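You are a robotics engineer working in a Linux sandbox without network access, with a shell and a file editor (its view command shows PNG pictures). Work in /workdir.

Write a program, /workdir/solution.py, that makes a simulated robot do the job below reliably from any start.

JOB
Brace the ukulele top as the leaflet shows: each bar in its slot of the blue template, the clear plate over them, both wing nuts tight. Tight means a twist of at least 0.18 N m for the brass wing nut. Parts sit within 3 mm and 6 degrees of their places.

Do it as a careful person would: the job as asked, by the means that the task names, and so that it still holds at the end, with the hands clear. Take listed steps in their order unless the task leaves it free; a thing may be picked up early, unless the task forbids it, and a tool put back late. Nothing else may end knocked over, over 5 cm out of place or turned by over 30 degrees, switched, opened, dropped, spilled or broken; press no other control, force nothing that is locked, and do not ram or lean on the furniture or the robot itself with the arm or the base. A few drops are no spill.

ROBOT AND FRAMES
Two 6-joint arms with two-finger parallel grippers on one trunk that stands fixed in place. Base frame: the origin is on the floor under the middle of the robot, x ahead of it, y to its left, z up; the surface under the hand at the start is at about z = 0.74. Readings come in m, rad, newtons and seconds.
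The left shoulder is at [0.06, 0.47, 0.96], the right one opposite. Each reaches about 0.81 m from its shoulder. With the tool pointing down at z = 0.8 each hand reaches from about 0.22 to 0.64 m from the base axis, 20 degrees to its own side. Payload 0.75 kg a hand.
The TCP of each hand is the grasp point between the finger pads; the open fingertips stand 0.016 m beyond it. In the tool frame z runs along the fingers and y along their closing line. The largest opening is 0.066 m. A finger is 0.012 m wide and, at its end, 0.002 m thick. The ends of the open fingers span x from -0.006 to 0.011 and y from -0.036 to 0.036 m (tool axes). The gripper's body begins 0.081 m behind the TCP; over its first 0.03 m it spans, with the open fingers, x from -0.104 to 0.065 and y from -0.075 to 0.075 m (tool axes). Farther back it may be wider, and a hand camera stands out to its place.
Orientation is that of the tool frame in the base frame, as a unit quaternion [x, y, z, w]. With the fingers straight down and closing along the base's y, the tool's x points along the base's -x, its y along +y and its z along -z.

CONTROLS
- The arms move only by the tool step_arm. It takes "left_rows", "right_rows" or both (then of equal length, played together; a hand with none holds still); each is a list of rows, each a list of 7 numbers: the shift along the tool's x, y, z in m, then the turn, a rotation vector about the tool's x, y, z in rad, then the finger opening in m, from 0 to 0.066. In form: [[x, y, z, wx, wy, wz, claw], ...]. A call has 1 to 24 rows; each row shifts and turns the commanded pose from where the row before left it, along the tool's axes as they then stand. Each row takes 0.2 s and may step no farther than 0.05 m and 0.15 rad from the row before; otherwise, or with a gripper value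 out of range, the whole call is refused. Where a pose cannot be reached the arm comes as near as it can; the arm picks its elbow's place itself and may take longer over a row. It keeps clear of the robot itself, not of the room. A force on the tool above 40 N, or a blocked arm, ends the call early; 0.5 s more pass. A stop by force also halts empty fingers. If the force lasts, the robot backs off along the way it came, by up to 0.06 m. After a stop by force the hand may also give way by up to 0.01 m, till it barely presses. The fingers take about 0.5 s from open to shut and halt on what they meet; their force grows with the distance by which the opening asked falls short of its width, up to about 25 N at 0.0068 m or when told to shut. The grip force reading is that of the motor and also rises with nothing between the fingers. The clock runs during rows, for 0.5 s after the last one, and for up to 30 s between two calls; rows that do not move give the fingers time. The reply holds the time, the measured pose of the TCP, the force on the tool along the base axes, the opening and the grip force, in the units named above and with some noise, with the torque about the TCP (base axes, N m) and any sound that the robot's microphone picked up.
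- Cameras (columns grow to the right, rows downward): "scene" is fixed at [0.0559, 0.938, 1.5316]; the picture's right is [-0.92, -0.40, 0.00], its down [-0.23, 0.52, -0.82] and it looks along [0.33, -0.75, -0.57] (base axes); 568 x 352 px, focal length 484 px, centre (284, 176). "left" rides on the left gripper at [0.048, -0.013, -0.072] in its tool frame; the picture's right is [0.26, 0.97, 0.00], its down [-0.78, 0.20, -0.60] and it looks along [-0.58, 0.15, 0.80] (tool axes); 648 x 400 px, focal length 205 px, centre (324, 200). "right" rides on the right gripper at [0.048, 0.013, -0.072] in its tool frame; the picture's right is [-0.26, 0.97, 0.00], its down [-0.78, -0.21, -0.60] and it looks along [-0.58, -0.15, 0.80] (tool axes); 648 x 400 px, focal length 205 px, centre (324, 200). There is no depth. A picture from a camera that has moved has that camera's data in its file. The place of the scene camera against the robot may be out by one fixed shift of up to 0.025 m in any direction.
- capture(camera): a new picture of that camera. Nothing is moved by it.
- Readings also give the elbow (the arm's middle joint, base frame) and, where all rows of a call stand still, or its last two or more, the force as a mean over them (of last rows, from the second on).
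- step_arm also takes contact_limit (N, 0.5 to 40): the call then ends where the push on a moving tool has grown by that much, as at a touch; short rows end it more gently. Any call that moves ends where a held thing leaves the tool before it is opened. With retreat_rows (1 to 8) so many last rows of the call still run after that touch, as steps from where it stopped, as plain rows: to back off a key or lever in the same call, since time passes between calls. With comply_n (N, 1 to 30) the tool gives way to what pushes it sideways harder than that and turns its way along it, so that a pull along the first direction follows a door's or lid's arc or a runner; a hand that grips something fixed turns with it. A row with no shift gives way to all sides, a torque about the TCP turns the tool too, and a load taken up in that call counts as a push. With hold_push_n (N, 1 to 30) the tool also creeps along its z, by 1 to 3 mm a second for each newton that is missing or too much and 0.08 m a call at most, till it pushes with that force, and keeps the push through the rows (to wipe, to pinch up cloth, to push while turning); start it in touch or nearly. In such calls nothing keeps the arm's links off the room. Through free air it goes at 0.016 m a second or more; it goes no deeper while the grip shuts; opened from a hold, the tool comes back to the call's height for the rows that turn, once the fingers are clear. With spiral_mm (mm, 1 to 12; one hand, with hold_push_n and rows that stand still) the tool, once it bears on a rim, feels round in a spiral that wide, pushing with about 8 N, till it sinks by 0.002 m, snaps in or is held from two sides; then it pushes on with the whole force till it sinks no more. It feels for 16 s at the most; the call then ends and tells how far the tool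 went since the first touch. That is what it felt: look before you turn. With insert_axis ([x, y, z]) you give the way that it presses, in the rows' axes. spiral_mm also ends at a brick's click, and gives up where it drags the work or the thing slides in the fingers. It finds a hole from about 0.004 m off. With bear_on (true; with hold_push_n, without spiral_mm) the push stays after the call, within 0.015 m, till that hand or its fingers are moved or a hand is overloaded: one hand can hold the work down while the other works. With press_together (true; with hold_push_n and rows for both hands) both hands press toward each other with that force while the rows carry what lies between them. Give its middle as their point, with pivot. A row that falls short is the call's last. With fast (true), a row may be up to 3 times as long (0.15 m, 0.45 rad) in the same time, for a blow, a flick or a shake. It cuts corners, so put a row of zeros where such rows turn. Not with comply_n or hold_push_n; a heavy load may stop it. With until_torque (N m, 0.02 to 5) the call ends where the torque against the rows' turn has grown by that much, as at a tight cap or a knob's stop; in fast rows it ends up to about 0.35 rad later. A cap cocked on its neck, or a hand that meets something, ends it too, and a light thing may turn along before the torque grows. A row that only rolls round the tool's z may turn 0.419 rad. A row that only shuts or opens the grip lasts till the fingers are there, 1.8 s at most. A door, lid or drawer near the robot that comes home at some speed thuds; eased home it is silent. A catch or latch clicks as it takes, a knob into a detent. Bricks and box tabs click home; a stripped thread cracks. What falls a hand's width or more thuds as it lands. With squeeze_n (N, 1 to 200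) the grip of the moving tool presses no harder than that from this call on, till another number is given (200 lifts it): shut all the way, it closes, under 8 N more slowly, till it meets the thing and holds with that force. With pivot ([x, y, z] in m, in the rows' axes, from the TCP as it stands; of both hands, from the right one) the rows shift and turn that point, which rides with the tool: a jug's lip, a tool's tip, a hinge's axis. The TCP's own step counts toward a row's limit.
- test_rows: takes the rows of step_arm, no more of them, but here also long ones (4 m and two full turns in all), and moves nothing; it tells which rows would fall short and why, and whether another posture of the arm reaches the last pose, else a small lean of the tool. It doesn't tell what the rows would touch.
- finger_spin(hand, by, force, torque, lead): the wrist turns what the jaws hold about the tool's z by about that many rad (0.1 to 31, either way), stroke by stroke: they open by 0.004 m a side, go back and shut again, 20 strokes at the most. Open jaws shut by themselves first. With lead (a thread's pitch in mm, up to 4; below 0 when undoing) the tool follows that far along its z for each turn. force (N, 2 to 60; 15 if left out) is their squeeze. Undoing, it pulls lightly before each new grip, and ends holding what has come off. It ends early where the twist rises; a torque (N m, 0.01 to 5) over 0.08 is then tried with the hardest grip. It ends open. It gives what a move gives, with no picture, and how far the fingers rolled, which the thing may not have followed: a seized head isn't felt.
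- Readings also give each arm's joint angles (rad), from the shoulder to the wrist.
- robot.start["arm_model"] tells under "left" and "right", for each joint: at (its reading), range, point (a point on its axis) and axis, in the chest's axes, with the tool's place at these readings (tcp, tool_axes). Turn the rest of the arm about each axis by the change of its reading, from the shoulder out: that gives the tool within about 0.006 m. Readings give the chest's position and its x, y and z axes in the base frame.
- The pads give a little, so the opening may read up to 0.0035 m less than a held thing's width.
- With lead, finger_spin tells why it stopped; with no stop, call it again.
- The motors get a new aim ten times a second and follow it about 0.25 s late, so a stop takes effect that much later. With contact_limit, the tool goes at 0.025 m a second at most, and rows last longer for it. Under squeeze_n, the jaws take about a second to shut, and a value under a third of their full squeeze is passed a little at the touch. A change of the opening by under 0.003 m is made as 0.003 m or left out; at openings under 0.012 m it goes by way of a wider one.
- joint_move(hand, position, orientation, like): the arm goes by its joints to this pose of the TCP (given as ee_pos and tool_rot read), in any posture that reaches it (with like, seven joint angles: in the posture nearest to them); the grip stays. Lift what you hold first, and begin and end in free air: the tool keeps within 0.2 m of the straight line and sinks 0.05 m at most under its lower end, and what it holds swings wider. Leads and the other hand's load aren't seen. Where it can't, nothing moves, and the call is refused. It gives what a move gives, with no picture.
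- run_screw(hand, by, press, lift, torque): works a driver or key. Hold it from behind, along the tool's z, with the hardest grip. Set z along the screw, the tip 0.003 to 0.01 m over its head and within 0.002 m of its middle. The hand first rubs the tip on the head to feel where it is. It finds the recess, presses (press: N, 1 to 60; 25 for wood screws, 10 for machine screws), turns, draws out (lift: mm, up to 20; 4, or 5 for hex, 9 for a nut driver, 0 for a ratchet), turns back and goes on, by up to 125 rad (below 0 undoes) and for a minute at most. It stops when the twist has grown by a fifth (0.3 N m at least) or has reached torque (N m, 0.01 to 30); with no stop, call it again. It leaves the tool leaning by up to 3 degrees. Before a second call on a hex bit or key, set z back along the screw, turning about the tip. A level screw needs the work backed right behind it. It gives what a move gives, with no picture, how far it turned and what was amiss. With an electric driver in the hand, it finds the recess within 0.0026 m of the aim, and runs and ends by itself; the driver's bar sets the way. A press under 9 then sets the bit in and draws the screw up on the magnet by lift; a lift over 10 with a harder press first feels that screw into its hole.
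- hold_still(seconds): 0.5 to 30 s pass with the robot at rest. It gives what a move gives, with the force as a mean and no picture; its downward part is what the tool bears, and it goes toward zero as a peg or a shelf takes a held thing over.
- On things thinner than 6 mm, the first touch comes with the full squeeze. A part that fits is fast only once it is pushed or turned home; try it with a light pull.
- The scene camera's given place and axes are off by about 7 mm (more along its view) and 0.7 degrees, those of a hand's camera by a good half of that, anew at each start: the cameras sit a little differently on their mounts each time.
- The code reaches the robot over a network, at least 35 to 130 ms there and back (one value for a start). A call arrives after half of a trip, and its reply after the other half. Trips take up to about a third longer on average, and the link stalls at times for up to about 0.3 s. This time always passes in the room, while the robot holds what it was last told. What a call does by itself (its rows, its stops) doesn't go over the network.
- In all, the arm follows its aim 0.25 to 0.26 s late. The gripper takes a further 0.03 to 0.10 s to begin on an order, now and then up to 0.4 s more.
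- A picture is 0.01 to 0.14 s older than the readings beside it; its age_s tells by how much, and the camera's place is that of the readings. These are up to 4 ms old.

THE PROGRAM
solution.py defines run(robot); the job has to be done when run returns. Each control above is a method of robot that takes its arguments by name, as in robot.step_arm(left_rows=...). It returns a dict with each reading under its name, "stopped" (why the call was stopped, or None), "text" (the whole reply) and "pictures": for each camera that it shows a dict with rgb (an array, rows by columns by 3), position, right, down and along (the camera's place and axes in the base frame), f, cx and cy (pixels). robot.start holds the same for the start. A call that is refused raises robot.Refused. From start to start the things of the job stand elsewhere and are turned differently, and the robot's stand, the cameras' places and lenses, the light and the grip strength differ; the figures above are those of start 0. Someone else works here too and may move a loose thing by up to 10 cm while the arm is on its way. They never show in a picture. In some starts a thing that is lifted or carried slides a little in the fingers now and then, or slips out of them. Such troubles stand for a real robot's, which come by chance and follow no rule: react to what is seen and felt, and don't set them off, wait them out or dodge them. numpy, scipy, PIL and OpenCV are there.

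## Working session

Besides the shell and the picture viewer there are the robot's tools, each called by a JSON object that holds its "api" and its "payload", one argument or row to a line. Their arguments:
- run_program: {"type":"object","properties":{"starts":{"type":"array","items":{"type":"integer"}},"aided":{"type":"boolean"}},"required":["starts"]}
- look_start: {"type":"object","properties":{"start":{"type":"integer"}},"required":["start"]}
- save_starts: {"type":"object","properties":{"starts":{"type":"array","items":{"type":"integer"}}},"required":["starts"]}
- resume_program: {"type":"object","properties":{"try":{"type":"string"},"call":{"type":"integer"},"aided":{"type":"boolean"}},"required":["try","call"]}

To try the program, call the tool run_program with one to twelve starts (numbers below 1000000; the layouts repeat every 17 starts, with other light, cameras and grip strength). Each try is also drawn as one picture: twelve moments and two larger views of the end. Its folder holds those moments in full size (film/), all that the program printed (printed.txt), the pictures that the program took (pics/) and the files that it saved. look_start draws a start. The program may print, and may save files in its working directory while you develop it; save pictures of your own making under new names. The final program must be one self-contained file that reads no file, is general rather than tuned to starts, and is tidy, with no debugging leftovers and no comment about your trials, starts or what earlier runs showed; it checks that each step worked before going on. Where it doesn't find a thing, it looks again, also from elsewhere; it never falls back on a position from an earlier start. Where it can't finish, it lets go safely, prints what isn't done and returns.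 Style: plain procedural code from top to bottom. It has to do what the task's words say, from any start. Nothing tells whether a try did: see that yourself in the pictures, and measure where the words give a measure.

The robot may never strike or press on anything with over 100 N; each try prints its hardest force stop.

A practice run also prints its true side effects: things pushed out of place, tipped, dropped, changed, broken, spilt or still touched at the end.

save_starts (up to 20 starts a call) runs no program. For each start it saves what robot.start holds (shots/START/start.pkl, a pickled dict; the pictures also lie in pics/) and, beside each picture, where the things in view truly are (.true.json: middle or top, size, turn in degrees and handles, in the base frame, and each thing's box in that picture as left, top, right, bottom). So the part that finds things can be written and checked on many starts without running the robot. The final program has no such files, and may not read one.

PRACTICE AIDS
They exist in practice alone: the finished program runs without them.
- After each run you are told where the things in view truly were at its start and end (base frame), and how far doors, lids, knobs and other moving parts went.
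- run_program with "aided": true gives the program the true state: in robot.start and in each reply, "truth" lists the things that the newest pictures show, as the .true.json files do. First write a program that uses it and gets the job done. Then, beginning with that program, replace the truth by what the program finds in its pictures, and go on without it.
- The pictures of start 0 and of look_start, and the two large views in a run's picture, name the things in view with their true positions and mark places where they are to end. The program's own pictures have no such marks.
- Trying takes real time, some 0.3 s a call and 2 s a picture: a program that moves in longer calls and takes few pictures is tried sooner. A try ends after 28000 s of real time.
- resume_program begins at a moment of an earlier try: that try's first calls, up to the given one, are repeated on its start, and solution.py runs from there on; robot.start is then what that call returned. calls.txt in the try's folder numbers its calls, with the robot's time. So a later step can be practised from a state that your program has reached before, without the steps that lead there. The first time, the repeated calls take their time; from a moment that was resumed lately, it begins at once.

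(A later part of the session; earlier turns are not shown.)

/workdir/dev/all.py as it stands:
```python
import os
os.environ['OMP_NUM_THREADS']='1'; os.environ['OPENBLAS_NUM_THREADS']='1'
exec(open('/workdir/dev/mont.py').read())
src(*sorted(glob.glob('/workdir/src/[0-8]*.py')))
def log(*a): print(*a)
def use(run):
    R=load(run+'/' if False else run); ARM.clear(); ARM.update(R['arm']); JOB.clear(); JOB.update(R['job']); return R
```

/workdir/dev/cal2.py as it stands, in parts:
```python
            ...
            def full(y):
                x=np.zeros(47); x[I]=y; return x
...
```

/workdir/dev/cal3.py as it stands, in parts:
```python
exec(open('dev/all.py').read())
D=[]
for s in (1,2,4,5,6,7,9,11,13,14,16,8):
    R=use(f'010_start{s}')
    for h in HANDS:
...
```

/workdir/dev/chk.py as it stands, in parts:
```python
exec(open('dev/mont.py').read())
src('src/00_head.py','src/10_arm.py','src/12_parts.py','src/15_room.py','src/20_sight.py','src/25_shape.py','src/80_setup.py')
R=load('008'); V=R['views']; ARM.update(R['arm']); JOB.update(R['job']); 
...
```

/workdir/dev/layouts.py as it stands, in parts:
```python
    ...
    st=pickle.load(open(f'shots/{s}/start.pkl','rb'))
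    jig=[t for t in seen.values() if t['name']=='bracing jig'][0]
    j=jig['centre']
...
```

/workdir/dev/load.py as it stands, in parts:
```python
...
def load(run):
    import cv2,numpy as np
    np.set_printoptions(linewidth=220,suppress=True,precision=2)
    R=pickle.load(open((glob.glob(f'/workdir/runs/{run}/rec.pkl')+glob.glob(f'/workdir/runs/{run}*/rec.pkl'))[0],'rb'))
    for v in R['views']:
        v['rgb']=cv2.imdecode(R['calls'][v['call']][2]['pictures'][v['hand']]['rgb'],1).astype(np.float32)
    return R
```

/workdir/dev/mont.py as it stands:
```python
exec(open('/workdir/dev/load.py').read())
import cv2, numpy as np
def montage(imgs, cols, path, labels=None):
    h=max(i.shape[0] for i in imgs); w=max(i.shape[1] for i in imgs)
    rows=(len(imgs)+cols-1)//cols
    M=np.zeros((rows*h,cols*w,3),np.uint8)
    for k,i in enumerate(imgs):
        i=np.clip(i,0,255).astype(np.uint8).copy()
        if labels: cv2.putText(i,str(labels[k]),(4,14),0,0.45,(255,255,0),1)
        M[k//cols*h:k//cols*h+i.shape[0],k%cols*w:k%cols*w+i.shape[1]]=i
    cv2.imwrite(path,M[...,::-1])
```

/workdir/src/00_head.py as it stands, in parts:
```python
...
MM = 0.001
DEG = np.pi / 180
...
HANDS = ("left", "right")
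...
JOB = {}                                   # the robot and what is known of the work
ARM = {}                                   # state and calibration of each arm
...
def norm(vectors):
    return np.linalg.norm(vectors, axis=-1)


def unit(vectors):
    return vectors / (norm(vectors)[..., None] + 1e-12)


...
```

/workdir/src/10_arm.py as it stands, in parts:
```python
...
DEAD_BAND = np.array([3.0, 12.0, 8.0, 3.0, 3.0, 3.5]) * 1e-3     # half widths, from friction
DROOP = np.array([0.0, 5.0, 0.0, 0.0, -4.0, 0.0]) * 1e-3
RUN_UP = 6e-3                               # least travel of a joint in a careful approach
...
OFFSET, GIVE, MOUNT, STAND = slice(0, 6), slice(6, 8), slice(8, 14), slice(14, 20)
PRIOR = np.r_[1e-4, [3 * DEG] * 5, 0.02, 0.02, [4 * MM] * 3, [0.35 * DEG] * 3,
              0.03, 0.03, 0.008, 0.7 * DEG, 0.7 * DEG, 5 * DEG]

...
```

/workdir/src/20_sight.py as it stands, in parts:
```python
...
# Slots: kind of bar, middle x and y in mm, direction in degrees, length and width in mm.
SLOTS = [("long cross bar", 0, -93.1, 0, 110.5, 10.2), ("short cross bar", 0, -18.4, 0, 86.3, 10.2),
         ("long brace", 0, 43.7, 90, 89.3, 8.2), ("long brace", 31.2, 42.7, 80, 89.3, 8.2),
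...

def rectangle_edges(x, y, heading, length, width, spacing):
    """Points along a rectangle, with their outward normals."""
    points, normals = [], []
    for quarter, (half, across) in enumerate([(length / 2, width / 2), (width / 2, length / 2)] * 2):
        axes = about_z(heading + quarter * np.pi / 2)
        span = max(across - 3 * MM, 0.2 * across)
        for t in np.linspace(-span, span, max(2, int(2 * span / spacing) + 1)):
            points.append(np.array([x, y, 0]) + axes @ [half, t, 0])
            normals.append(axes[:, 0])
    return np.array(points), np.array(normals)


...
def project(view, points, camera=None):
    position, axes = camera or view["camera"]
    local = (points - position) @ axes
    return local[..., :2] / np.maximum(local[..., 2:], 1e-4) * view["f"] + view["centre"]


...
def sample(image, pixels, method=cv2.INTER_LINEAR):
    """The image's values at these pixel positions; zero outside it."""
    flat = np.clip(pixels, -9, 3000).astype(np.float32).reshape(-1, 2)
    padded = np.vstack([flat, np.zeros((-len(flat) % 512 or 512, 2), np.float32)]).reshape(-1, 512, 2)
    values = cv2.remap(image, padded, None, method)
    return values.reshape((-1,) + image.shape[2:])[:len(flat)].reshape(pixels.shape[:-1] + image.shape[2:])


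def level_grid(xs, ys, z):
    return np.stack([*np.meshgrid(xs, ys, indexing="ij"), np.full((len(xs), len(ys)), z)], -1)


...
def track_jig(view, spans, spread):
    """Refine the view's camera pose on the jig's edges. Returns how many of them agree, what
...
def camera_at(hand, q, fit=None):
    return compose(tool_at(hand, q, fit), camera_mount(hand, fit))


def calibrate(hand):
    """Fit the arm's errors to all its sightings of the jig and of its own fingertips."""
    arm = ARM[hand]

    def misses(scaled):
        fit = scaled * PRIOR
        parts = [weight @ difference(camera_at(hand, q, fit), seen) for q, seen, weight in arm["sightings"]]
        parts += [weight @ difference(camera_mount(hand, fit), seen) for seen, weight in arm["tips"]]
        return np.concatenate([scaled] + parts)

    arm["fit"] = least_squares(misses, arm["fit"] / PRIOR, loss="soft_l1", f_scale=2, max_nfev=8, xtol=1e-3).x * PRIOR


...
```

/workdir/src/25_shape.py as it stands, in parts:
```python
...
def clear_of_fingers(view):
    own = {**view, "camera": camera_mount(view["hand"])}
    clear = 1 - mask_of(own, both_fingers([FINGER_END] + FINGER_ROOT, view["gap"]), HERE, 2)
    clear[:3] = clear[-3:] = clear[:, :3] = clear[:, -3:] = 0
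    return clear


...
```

```bash
cd /workdir && python3 - <<'EOF'
import re,numpy as np
s=open('src/20_sight.py').read()
i=s.index('SLOTS = ['); j=s.index('def rectangle_edges')
O=np.array([126.6, 126.7, 126.8, 124.7, 117.5, 105.4, 88.8, 72.9, 63.4, 58.9, 57.8, 58.8, 62.1,67.9, 76.6, 87.8, 100.1, 110.9, 119.0, 123.5, 125.8, 126.4, 126.0, 125.2, 124.8])*0.9903
o=[f"{x:.1f}" for x in O]
s=s[:i]+f'''SLOTS = [("long cross bar", 0, -92.2, 0, 109.4, 10.2), ("short cross bar", 0, -18.2, 0, 85.4, 10.2),
         ("long brace", 0, 43.3, 90, 89.0, 8.2), ("long brace", 30.9, 42.3, 80, 89.0, 8.2),
         ("long brace", -30.9, 42.3, 100, 89.0, 8.2),
         ("short brace", 27.0, 105.7, -20, 43.3, 8.2), ("short brace", -27.0, 105.7, 20, 43.3, 8.2)]
SOUND_HOLE = (-55.2, 24.8)                  # y and radius in mm
# Distance of the template's outline from the middle in mm, every 7.5 degrees from -y round to +y.
OUTLINE = [{", ".join(o[:13])},
           {", ".join(o[13:])}]


'''+s[j:]
open('src/20_sight.py','w').write(s)
s=open('src/10_arm.py').read()
s=s.replace("PRIOR = np.r_[1e-4, [3 * DEG] * 5, 0.02, 0.02, [4 * MM] * 3, [0.35 * DEG] * 3,\n              0.03, 0.03, 0.008, 0.7 * DEG, 0.7 * DEG, 5 * DEG]",
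"PRIOR = np.r_[1e-4, [0.8 * DEG] * 2, [2.5 * DEG] * 3, 0.006, 0.006, [4 * MM] * 3, [0.3 * DEG] * 3,\n              0.03, 0.03, 0.006, 0.4 * DEG, 0.4 * DEG, 5 * DEG]")
s=s.replace("DROOP = np.array([0.0, 5.0, 0.0, 0.0, -4.0, 0.0])","DROOP = np.array([0.0, 18.0, -3.0, 0.0, -5.0, 0.0])")
open('src/10_arm.py','w').write(s)
EOF
cat > dev/recal.py <<'EOF'
exec(open('dev/all.py').read())
out={}
for s in (1,2,4,5,6,7,9,11,13,14,16,8):
    R=use(f'010_start{s}'); V=R['views']
    for h in HANDS:
        ARM[h]['sightings']=[]
        for v in V:
            if v['hand']!=h or v['tag']!='calib': continue
            v['camera']=camera_at(h,v['q']); v['clear']=clear_of_fingers(v)
            a,sh,inf=track_jig(v,(6,4,3,2,2,2),(0.01,0.03))
            if a>100: ARM[h]['sightings'].append((v['q'],v['camera'],np.linalg.cholesky(np.linalg.inv(6*np.linalg.inv(inf)+np.diag(np.repeat([.35*MM,.06*DEG],3)**2))).T))
        calibrate(h); calibrate(h)
    T={}
    for tr in [R['start']['truth']]+[v['truth'] for v in V]:
        for t in tr:
            if 'size' in t: T[(t['name'],tuple(t['centre']))]=t
    j=np.array([t for t in T.values() if t['name']=='bracing jig'][0]['centre']); j[2]=.74
    for t in T.values(): t['p']=np.array(t['centre'])-j
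    for v in V:
        v['camera']=camera_at(v['hand'],v['q']); v['rgb']=v['rgb'].astype(np.uint8); v.pop('clear',0); v.pop('truth')
    pickle.dump((V,dict(ARM),dict(JOB),list(T.values())),open(f'dev/s{s}.pkl','wb'))
print([t for t in T.values() if not any(w in t['name'] for w in('bar','brace','nut','plate','jig'))])
EOF
cat >> dev/all.py <<'EOF'
def surv(s):
    V,a,j,T=pickle.load(open(f'/workdir/dev/s{s}.pkl','rb')); ARM.clear(); ARM.update(a); JOB.clear(); JOB.update(j)
    for v in V: v['rgb']=v['rgb'].astype(np.float32); v['clear']=clear_of_fingers(v)
    return V,T
EOF
python3 dev/recal.py; cat > dev/ortho.py <<'EOF'
exec(open('dev/all.py').read())
out=[]
for s in (2,4,6,11,13,7):
    V,T=surv(s); g=level_grid(np.arange(320,-200,-1)*MM,np.arange(400,-330,-1)*MM,0.010); best=np.full(g.shape[:2],-1.); im=np.zeros(g.shape)
    for v in V:
        px=project(v,g); d=v['camera'][0]-g; w=sample(v['clear'],px)*unit(d)[...,2]**3/norm(d)*(-d@v['camera'][1][:,2]>0); c=sample(v['rgb'],px); im[w>best]=c[w>best]; best=np.maximum(best,w)
    out.append(im)
montage(out,2,'v/a.png',(2,4,6,11,13,7))
EOF
python3 dev/ortho.py
```

```text
[{'name': 'fretboard oil bottle', 'centre': [0.408, 0.275, 0.78], 'size': [0.028, 0.028, 0.08], 'yaw': -90.0, 'tilt': 0, 'foot_top_z': [0.74, 0.82], 'p': array([0.04, 0.34, 0.04])}, {'name': 'fret wax bottle', 'centre': [0.333, 0.275, 0.766], 'size': [0.046, 0.046, 0.052], 'yaw': -90.0, 'tilt': 0, 'foot_top_z': [0.74, 0.792], 'p': array([-0.03,  0.34,  0.03])}, {'name': 'string cleaner bottle', 'centre': [0.478, 0.275, 0.782], 'size': [0.022, 0.022, 0.085], 'yaw': -90.0, 'tilt': 0, 'foot_top_z': [0.74, 0.825], 'p': array([0.11, 0.34, 0.04])}, {'name': 'guitar polish bottle', 'centre': [0.553, 0.275, 0.79], 'size': [0.038, 0.038, 0.1], 'yaw': -90.0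, 'tilt': 0, 'foot_top_z': [0.74, 0.84], 'p': array([0.19, 0.34, 0.05])}, {'name': 'green job board', 'centre': [0.423, -0.035, 0.743], 'size': [0.54, 0.34, 0.007], 'yaw': -90.0, 'tilt': 0, 'foot_top_z': [0.74, 0.747], 'p': array([0.06, 0.03, 0.  ])}, {'name': 'wooden care kit', 'centre': [0.398, -0.45, 0.755], 'size': [0.21, 0.27, 0.03], 'yaw': -90.0, 'tilt': 0, 'foot_top_z': [0.74, 0.77], 'p': array([ 0.04, -0.39,  0.02])}, {'name': 'bracing leaflet', 'centre': [0.703, -0.035, 0.873], 'size': [0.42, 0.193, 0.265], 'yaw': -90.0, 'tilt': 0, 'foot_top_z': [0.74, 1.005], 'p': array([0.34, 0.03, 0.13])}]
```

View /workdir/v/a.png

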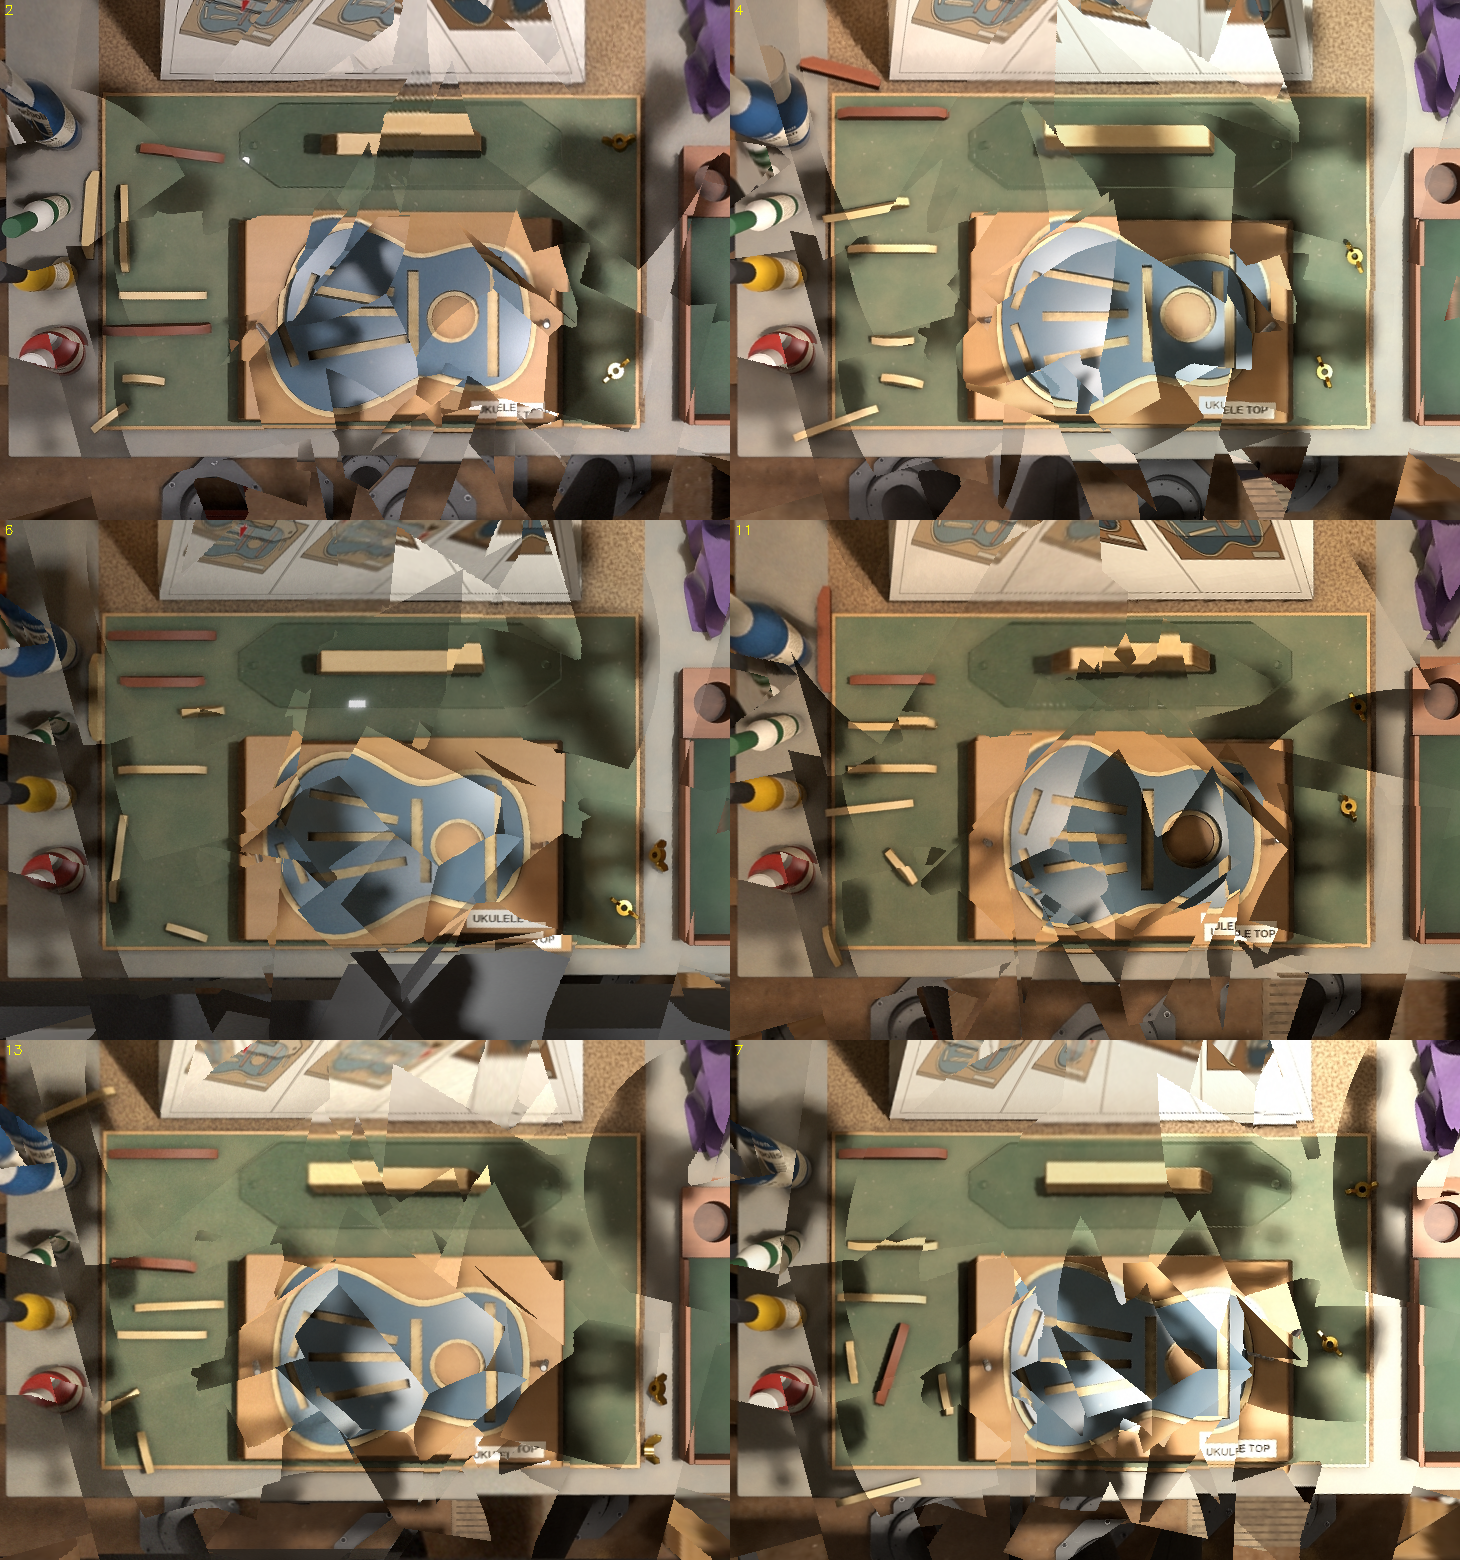

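```bash
cd /workdir && ls -la . src dev && wc -l src/*.py
```

```text
.:
total 92
drwxr-xr-x 10 agent agent  4096 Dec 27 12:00 .
drwxr-xr-x 22 root  root   4096 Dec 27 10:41 ..
drwxr-xr-x  2 agent agent  4096 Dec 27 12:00 __pycache__
-rwxr-xr-x  1 agent agent   182 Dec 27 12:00 build.sh
drwxr-xr-x  2 agent agent  4096 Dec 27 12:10 dev
drwxr-xr-x  2 agent agent  4096 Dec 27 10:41 pics
drwxr-xr-x 23 agent agent  4096 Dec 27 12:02 runs
drwxr-xr-x 29 agent agent  4096 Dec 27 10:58 shots
-rw-r--r--  1 agent agent 44638 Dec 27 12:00 solution.py
drwxr-xr-x  2 agent agent  4096 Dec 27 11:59 src
drwxr-xr-x  3 agent agent  4096 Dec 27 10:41 start0
drwxr-xr-x  2 agent agent  4096 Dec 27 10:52 v

dev:
total 280340
drwxr-xr-x  2 agent agent     4096 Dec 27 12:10 .
drwxr-xr-x 10 agent agent     4096 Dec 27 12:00 ..
-rw-r--r--  1 agent agent      561 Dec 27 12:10 all.py
-rw-r--r--  1 agent agent     6128 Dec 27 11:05 ba.py
-rw-r--r--  1 agent agent     1775 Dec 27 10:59 base0.py
-rw-r--r--  1 agent agent     2523 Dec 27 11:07 cal.py
-rw-r--r--  1 agent agent     2182 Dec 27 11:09 cal2.py
-rw-r--r--  1 agent agent   203396 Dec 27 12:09 cal3.pkl
-rw-r--r--  1 agent agent     1202 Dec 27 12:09 cal3.py
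-rw-r--r--  1 agent agent     2579 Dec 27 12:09 cal4.py
-rw-r--r--  1 agent agent      760 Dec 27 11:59 chk.py
-rw-r--r--  1 agent agent      763 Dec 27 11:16 ctl.py
-rw-r--r--  1 agent agent     4001 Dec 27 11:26 exp1.py
-rw-r--r--  1 agent agent     1069 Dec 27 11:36 exp2.py
-rw-r--r--  1 agent agent     1167 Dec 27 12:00 exp3.py
-rw-r--r--  1 agent agent     3935 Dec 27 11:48 fing.py
-rw-r--r--  1 agent agent      956 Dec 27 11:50 fix8.py
-rw-r--r--  1 agent agent     2125 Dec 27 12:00 hook.py
-rw-r--r--  1 agent agent      495 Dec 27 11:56 j9.py
-rw-r--r--  1 agent agent     1011 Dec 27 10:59 kin.py
-rw-r--r--  1 agent agent     1028 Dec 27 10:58 layouts.py
-rw-r--r--  1 agent agent      502 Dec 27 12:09 load.py
-rw-r--r--  1 agent agent      523 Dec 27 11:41 mont.py
-rw-r--r--  1 agent agent     9461 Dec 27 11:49 mounts.pkl
-rw-r--r--  1 agent agent      475 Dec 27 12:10 ortho.py
-rw-r--r--  1 agent agent     1215 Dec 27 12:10 recal.py
-rw-r--r--  1 agent agent 20256869 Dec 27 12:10 s1.pkl
-rw-r--r--  1 agent agent 20256869 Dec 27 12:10 s11.pkl
-rw-r--r--  1 agent agent 20256850 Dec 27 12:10 s13.pkl
-rw-r--r--  1 agent agent 20256869 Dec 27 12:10 s14.pkl
-rw-r--r--  1 agent agent 20256869 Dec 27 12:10 s16.pkl
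-rw-r--r--  1 agent agent 20256869 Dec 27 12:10 s2.pkl
-rw-r--r--  1 agent agent 20256869 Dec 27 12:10 s4.pkl
-rw-r--r--  1 agent agent 20256869 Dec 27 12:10 s5.pkl
-rw-r--r--  1 agent agent 20256869 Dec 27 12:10 s6.pkl
-rw-r--r--  1 agent agent 20256869 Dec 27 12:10 s7.pkl
-rw-r--r--  1 agent agent 20256869 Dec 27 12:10 s8.pkl
-rw-r--r--  1 agent agent 20256869 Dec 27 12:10 s9.pkl
-rw-r--r--  1 agent agent     1456 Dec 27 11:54 sh2.py
-rw-r--r--  1 agent agent     3228 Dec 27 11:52 shapes.py
-rw-r--r--  1 agent agent     1085 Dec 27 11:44 stiff.py
-rw-r--r--  1 agent agent      303 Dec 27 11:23 tmp_fingers.py
-rw-r--r--  1 agent agent     1946 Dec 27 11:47 tri.py
-rw-r--r--  1 agent agent      708 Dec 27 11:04 util.py
-rw-r--r--  1 agent agent 43615136 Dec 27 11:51 v8.pkl

src:
total 64
drwxr-xr-x  2 agent agent  4096 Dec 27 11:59 .
drwxr-xr-x 10 agent agent  4096 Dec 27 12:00 ..
-rw-r--r--  1 agent agent  2196 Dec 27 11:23 00_head.py
-rw-r--r--  1 agent agent  7764 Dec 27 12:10 10_arm.py
-rw-r--r--  1 agent agent  2998 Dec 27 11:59 12_parts.py
-rw-r--r--  1 agent agent  5057 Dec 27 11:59 15_room.py
-rw-r--r--  1 agent agent 12602 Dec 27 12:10 20_sight.py
-rw-r--r--  1 agent agent  5662 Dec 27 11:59 25_shape.py
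-rw-r--r--  1 agent agent  5088 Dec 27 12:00 80_setup.py
   83 src/00_head.py
  182 src/10_arm.py
   65 src/12_parts.py
  106 src/15_room.py
  244 src/20_sight.py
   97 src/25_shape.py
  102 src/80_setup.py
  879 total
```

```bash
cd /workdir && cat src/00_head.py src/10_arm.py src/12_parts.py
```

```text
"""Brace the ukulele top: seven bars into their slots, the clear plate, two wing nuts.

Lengths are in metres. "World" is the jig's own frame: origin on the table under the
jig's middle, y along the instrument toward its lower bout, z up.
"""
import cv2
import numpy as np
from scipy import ndimage
from scipy.interpolate import CubicSpline
from scipy.optimize import least_squares
from scipy.spatial.transform import Rotation

MM = 0.001
DEG = np.pi / 180
UP = np.array([0.0, 0.0, 1.0])
DOWN = np.diag([-1.0, 1.0, -1.0])          # tool axes with the fingers straight down
HANDS = ("left", "right")
SIDE = {"left": 1, "right": -1}
OTHER = {"left": "right", "right": "left"}
WIDE = 0.066                               # largest finger opening

JOB = {}                                   # the robot and what is known of the work
ARM = {}                                   # state and calibration of each arm


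def turn(vector):
    return cv2.Rodrigues(np.asarray(vector, float))[0]


def turn_of(matrix):
    return Rotation.from_matrix(matrix).as_rotvec()


def about_x(angle):
    c, s = np.cos(angle), np.sin(angle)
    return np.array([[1, 0, 0], [0, c, -s], [0, s, c]])


def about_y(angle):
    c, s = np.cos(angle), np.sin(angle)
    return np.array([[c, 0, s], [0, 1, 0], [-s, 0, c]])


def about_z(angle):
    c, s = np.cos(angle), np.sin(angle)
    return np.array([[c, -s, 0], [s, c, 0], [0, 0, 1]])


def norm(vectors):
    return np.linalg.norm(vectors, axis=-1)


def unit(vectors):
    return vectors / (norm(vectors)[..., None] + 1e-12)


def compose(a, b):
    """Pose b, given in frame a, expressed in a's parent. A pose is (position, axes)."""
    return a[0] + a[1] @ b[0], a[1] @ b[1]


def invert(pose):
    return -pose[1].T @ pose[0], pose[1].T


def carry(pose, points):
    return pose[0] + points @ pose[1].T


def shifted(pose, shift):
    return pose[0] + shift, pose[1]


def nudged(pose, step):
    """A pose shifted by step[:3] and turned about its own origin by step[3:]."""
    return pose[0] + step[:3], turn(step[3:]) @ pose[1]


def difference(a, b):
    """The step that nudges pose b onto pose a."""
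    return np.r_[a[0] - b[0], turn_of(a[1] @ b[1].T)]


# ---------------------------------------------------------------- the arms

UPPER_ARM, FOREARM, WRIST_TO_TCP = 0.3059, 0.3000, 0.1997
ELBOW_CRANK = 0.1974
WRIST_AXES = np.array([[0.0, 0, 1], [0, 1, 0], [-1, 0, 0]])
# Joints: waist, upper arm's rise, elbow's bend, forearm roll, wrist pitch, wrist roll.
JOINT_LOW = np.array([-2.9, 0.19, 0.25, -2.0, 0.22, -2.95])
JOINT_HIGH = np.array([2.9, 2.2, 2.5, 2.0, 2.12, 2.95])
DEAD_BAND = np.array([3.0, 12.0, 8.0, 3.0, 3.0, 3.5]) * 1e-3     # half widths, from friction
DROOP = np.array([0.0, 18.0, -3.0, 0.0, -5.0, 0.0]) * 1e-3
RUN_UP = 6e-3                               # least travel of a joint in a careful approach
SPARE = 0.03                                # how far past the limits a joint may be aimed

# Calibration: joint offsets, give under gravity, camera mount, pose of the jig.
OFFSET, GIVE, MOUNT, STAND = slice(0, 6), slice(6, 8), slice(8, 14), slice(14, 20)
PRIOR = np.r_[1e-4, [0.8 * DEG] * 2, [2.5 * DEG] * 3, 0.006, 0.006, [4 * MM] * 3, [0.3 * DEG] * 3,
              0.03, 0.03, 0.006, 0.4 * DEG, 0.4 * DEG, 5 * DEG]


def shoulder(hand):
    return np.array([0.06, 0.47 * SIDE[hand], 0.96])


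def forward(hand, q):
    """Tool pose in the base frame for these joint angles."""
    upper = about_z(q[0]) @ about_y(-q[1])
    fore = upper @ about_y(q[2])
    axes = fore @ about_x(q[3]) @ about_y(q[4]) @ about_x(q[5]) @ WRIST_AXES
    return shoulder(hand) + upper[:, 0] * UPPER_ARM + fore[:, 0] * FOREARM + axes[:, 2] * WRIST_TO_TCP, axes


def inverse(hand, pose):
    """Joint angles for a tool pose in the base frame; a straight arm where it is too far."""
    d = pose[0] - WRIST_TO_TCP * pose[1][:, 2] - shoulder(hand)
    waist = np.arctan2(d[1], d[0])
    bend = np.arccos(np.clip((d @ d - UPPER_ARM ** 2 - FOREARM ** 2) / (2 * UPPER_ARM * FOREARM), -1, 1))
    rise = np.arctan2(d[2], np.hypot(d[0], d[1])) + np.arctan2(FOREARM * np.sin(bend), UPPER_ARM + FOREARM * np.cos(bend))
    rest = (about_z(waist) @ about_y(bend - rise)).T @ pose[1]
    pitch = np.arccos(np.clip(rest[0, 2], -1, 1))
    roll = np.arctan2(rest[1, 2], -rest[2, 2])
    rest = (about_x(roll) @ about_y(pitch)).T @ rest
    return np.array([waist, rise, bend, roll, pitch, np.arctan2(rest[2, 1], rest[1, 1])])


def joint_errors(q, fit):
    """True joint angles less the ones that are read."""
    errors = fit[OFFSET].copy()
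    errors[1] += fit[GIVE][0] * (np.cos(q[1]) - 0.8)
    errors[2] += fit[GIVE][1] * (np.cos(q[2] - q[1]) - 0.9)
    return errors


def jig_in_base(fit):
    return nudged(JOB["jig"], fit[STAND])


def tool_at(hand, q, fit=None):
    """True tool pose in the world for these joint readings."""
    fit = ARM[hand]["fit"] if fit is None else fit
    return compose(invert(jig_in_base(fit)), forward(hand, q + joint_errors(q, fit)))


def joints_for(hand, pose):
    """The joint readings at which the tool truly has this pose in the world."""
    fit = ARM[hand]["fit"]
    q = inverse(hand, compose(jig_in_base(fit), pose))
    return q - joint_errors(q, fit)


def tool(hand):
    return tool_at(hand, ARM[hand]["q"])


def within_limits(q):
    return bool(np.all(q > JOINT_LOW) and np.all(q < JOINT_HIGH))


def reachable(hand, pose):
    return within_limits(joints_for(hand, pose))


def position_jacobian(hand, q):
    here = forward(hand, q)[0]
    return np.array([forward(hand, q + step)[0] - here for step in np.eye(6) * 1e-6]).T / 1e-6


def note(reply):
    """Take in a reply's readings; the finely read position sharpens the joint angles."""
    for hand in HANDS:
        a, mirror = reply[hand + "_joint angles"], -SIDE[hand]
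        q = np.array([mirror * a[0], np.pi / 2 - ELBOW_CRANK - a[1], a[3] - ELBOW_CRANK, mirror * a[4], a[5], mirror * a[6]])
        jac = position_jacobian(hand, q)
        q += np.linalg.solve(jac.T @ jac + 0.04 * np.eye(6), jac.T @ (reply[hand + "_ee_pos"] - forward(hand, q)[0]))
        ARM[hand].update(q=q, gap=reply[hand + "_finger_gap"], force=np.array(reply[hand + "_ft_force"]),
                         torque=np.array(reply[hand + "_torque"]))
    return reply


def take_over(hand):
    """Start from where the arm stands, after the robot has set the commanded pose itself."""
    arm = ARM[hand]
    arm.update(command=forward(hand, arm["q"]), goal=arm["q"].copy(), way=np.zeros(6), trim=DROOP.copy())


def play(hand, aims, opening=None, rest=0, **options):
    """Command a series of joint angles, one row or more for each. True if it ran to its end."""
    arm = ARM[hand]
    arm["opening"] = float(np.clip(arm["opening"] if opening is None else opening, 0, WIDE))
    rows = []
    for aim in list(aims) + list(aims[-1:]) * rest:
        (start, axes), end = arm["command"], forward(hand, np.clip(aim, JOINT_LOW - SPARE, JOINT_HIGH + SPARE))
        shift, spin = end[0] - start, turn_of(axes.T @ end[1])
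        rolls = norm(spin[:2]) + norm(shift) < 1e-7
        count = int(max(norm(shift) / 0.049, norm(spin) / (0.41 if rolls else 0.149))) + 1
        for _ in range(count):
            row = np.r_[axes.T @ shift, spin] / count
            rows.append([*map(float, row * (abs(row) > 1e-8)), arm["opening"]])
            axes = axes @ turn(spin / count)
        arm["command"] = end
    for first in range(0, len(rows), 24):
        reply = note(JOB["robot"].step_arm(**{hand + "_rows": rows[first:first + 24]}, **options))
        if reply["stopped"] or "out of reach" in reply["text"]:
            take_over(hand)
            return False
    return True


def follow(hand, path, opening=None, rest=0, **options):
    """Lead the joints along a path, aiming past it by the friction that holds each back."""
    arm = ARM[hand]
    aims = []
    for q in path:
        arm["way"] = np.where(abs(q - arm["goal"]) > 0.3e-3, np.sign(q - arm["goal"]), arm["way"])
        arm["goal"] = q
        aims.append(q + arm["way"] * DEAD_BAND + arm["trim"])
    return play(hand, aims, opening, rest, **options)


def line(hand, start, end, pace):
    """Joint path along the straight line between two poses, in steps of at most pace."""
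    step = difference(end, start)
    count = int(max(norm(step[:3]) / pace, norm(step[3:]) / (4 * pace))) + 1
    return [joints_for(hand, nudged(start, step * (i + 1) / count)) for i in range(count)]


def aim_of(hand):
    return tool_at(hand, ARM[hand]["goal"])


def glide(hand, pose, pace=0.012, opening=None, rest=0):
    return follow(hand, line(hand, aim_of(hand), pose, pace), opening, rest)


def set_fingers(hand, opening, rest=1, **options):
    arm = ARM[hand]
    return play(hand, [inverse(hand, arm["command"])], opening, rest, **options)


def approach(hand, pose, back):
    """Come to a pose from a little way back, so that friction holds each joint on a known side.
    The miss trims the aim of later moves; it is returned."""
    arm = ARM[hand]
    goal = joints_for(hand, pose)
    run_up = joints_for(hand, shifted(pose, back)) - goal
    start = np.where(abs(run_up) > RUN_UP, run_up, np.where(run_up > 1.5e-3, RUN_UP, -RUN_UP))
    run_up *= start * run_up > 0
    if follow(hand, [goal + start] * 2 + [goal + 0.6 * run_up + 0.4 * (start - run_up)]
              + [goal + share * run_up for share in (0.33, 0.17, 0.07, 0)]):
        arm["trim"] = np.clip(arm["trim"] + 0.75 * (goal - arm["q"]), -0.03, 0.03)
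    return difference(pose, tool(hand))


def settle(hand, pose, back=0.015 * UP, tolerance=1 * MM, tries=4):
    """Approach a pose in free air until the miss across the way in is within tolerance."""
    for _ in range(tries):
        miss = approach(hand, pose, back)
        along = miss[:3] @ unit(back)
        if max(norm(miss[:3] - along * unit(back)), abs(along) / 2, 0.06 * norm(miss[3:])) < tolerance:
            return True
    return False


# ---------------------------------------------------------------- shapes

def block(xs, ys, zs):
    """Corners of a box whose extents are given in mm."""
    return np.array([[x, y, z] for z in zs for y in ys for x in xs]) * MM


def frustum(near, far):
    """Corners of the solid between two rectangles, each (xs, ys, z) in mm."""
    return np.vstack([block(xs, ys, [z]) for xs, ys, z in (near, far)])


def prism(profile, width):
    return np.array([[x, y, z] for x, z in profile for y in (-width / 2, width / 2)]) * MM


def cylinder(radius, zs):
    a = np.arange(0, 360, 15) * DEG
    return np.vstack([np.c_[radius * np.cos(a), radius * np.sin(a), z + 0 * a] for z in zs]) * MM


def bar_shape(length, width):
    half = [(length / 2, -6.5), (length / 2, 0.5), (length / 2 - 12, 6.5)]
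    return [prism(half + [(-x, z) for x, z in half], width)]


# Each part has its origin in its middle, x along its length and z up.
NUT_WING = np.array([(5.4, -7.8), (11.2, -6.1), (17, 2.5), (15, 8.5), (10, 7.1), (4.7, -0.3)])
SHAPES = {"long cross bar": bar_shape(108, 9), "short cross bar": bar_shape(84, 9),
          "long brace": bar_shape(88, 7), "short brace": bar_shape(42, 7),
          "wing nut": [cylinder(7.5, (-8.5, 0.5)), prism(NUT_WING, 3.2), prism(NUT_WING * [-1, 1], 3.2)],
          "plate": [block((-85, 85), (-10, 10), (-9, 9))]}          # seen by its wooden handle
PLATE_SHEET = block((-160, 160), (-42, 42), (-17, -9))
HALF = {kind: np.vstack(parts).max(0) for kind, parts in SHAPES.items()}

# A finger, with y counted outward from its pad, and the rest of the gripper, in the tool frame.
TIP = np.array([3.4, 0, 16]) * MM
FINGER_END = frustum(((-1.55, 8.3), (0, 1.6), 16), ((-14.2, 15.6), (3.4, 17.3), -20))
FINGER_ROOT = [frustum(((-14.2, 15.6), (3.4, 17.3), -20), ((-22, 30), (6, 23), -49)),
               frustum(((-22, 30), (6, 23), -49), ((-26, 27), (7, 25), -66))]
FINGER = [frustum(((-1.6, 8.3), (0, 1.8), 16), ((-21, 23), (5.5, 26), -40)),
          frustum(((-21, 23), (5.5, 26), -40), ((-24, 31), (6, 26), -52)),
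          frustum(((-24, 31), (6, 26), -52), ((-26, 24), (7, 27), -68))]
GRIPPER = [block((-26, 30), (-64, 64), (-81, -102)), block((-104, -45), (-28, 28), (-91, -135)),
           block((34, 65), (-25, 25), (-72, -95)), block((-32, 32), (-32, 32), (-102, -230))]


def both_fingers(parts, gap):
    return [(part + [0, gap / 2, 0]) * [1, side, 1] for side in (-1, 1) for part in parts]


def fill(corners, spacing):
    """A grid of points throughout a solid of eight corners."""
    solid = corners.reshape(2, 2, 2, 3)
    for axis in range(3):
        near, far = solid.take([0], axis), solid.take([1], axis)
        count = int(norm(far - near).max() / spacing) + 2
        solid = np.concatenate([near + (far - near) * share for share in np.linspace(0, 1, count)], axis)
    return solid.reshape(-1, 3)


FINGER_POINTS = np.vstack([fill(part, 11 * MM) for part in FINGER])
GRIPPER_POINTS = np.vstack([fill(part, 17 * MM) for part in GRIPPER])
```

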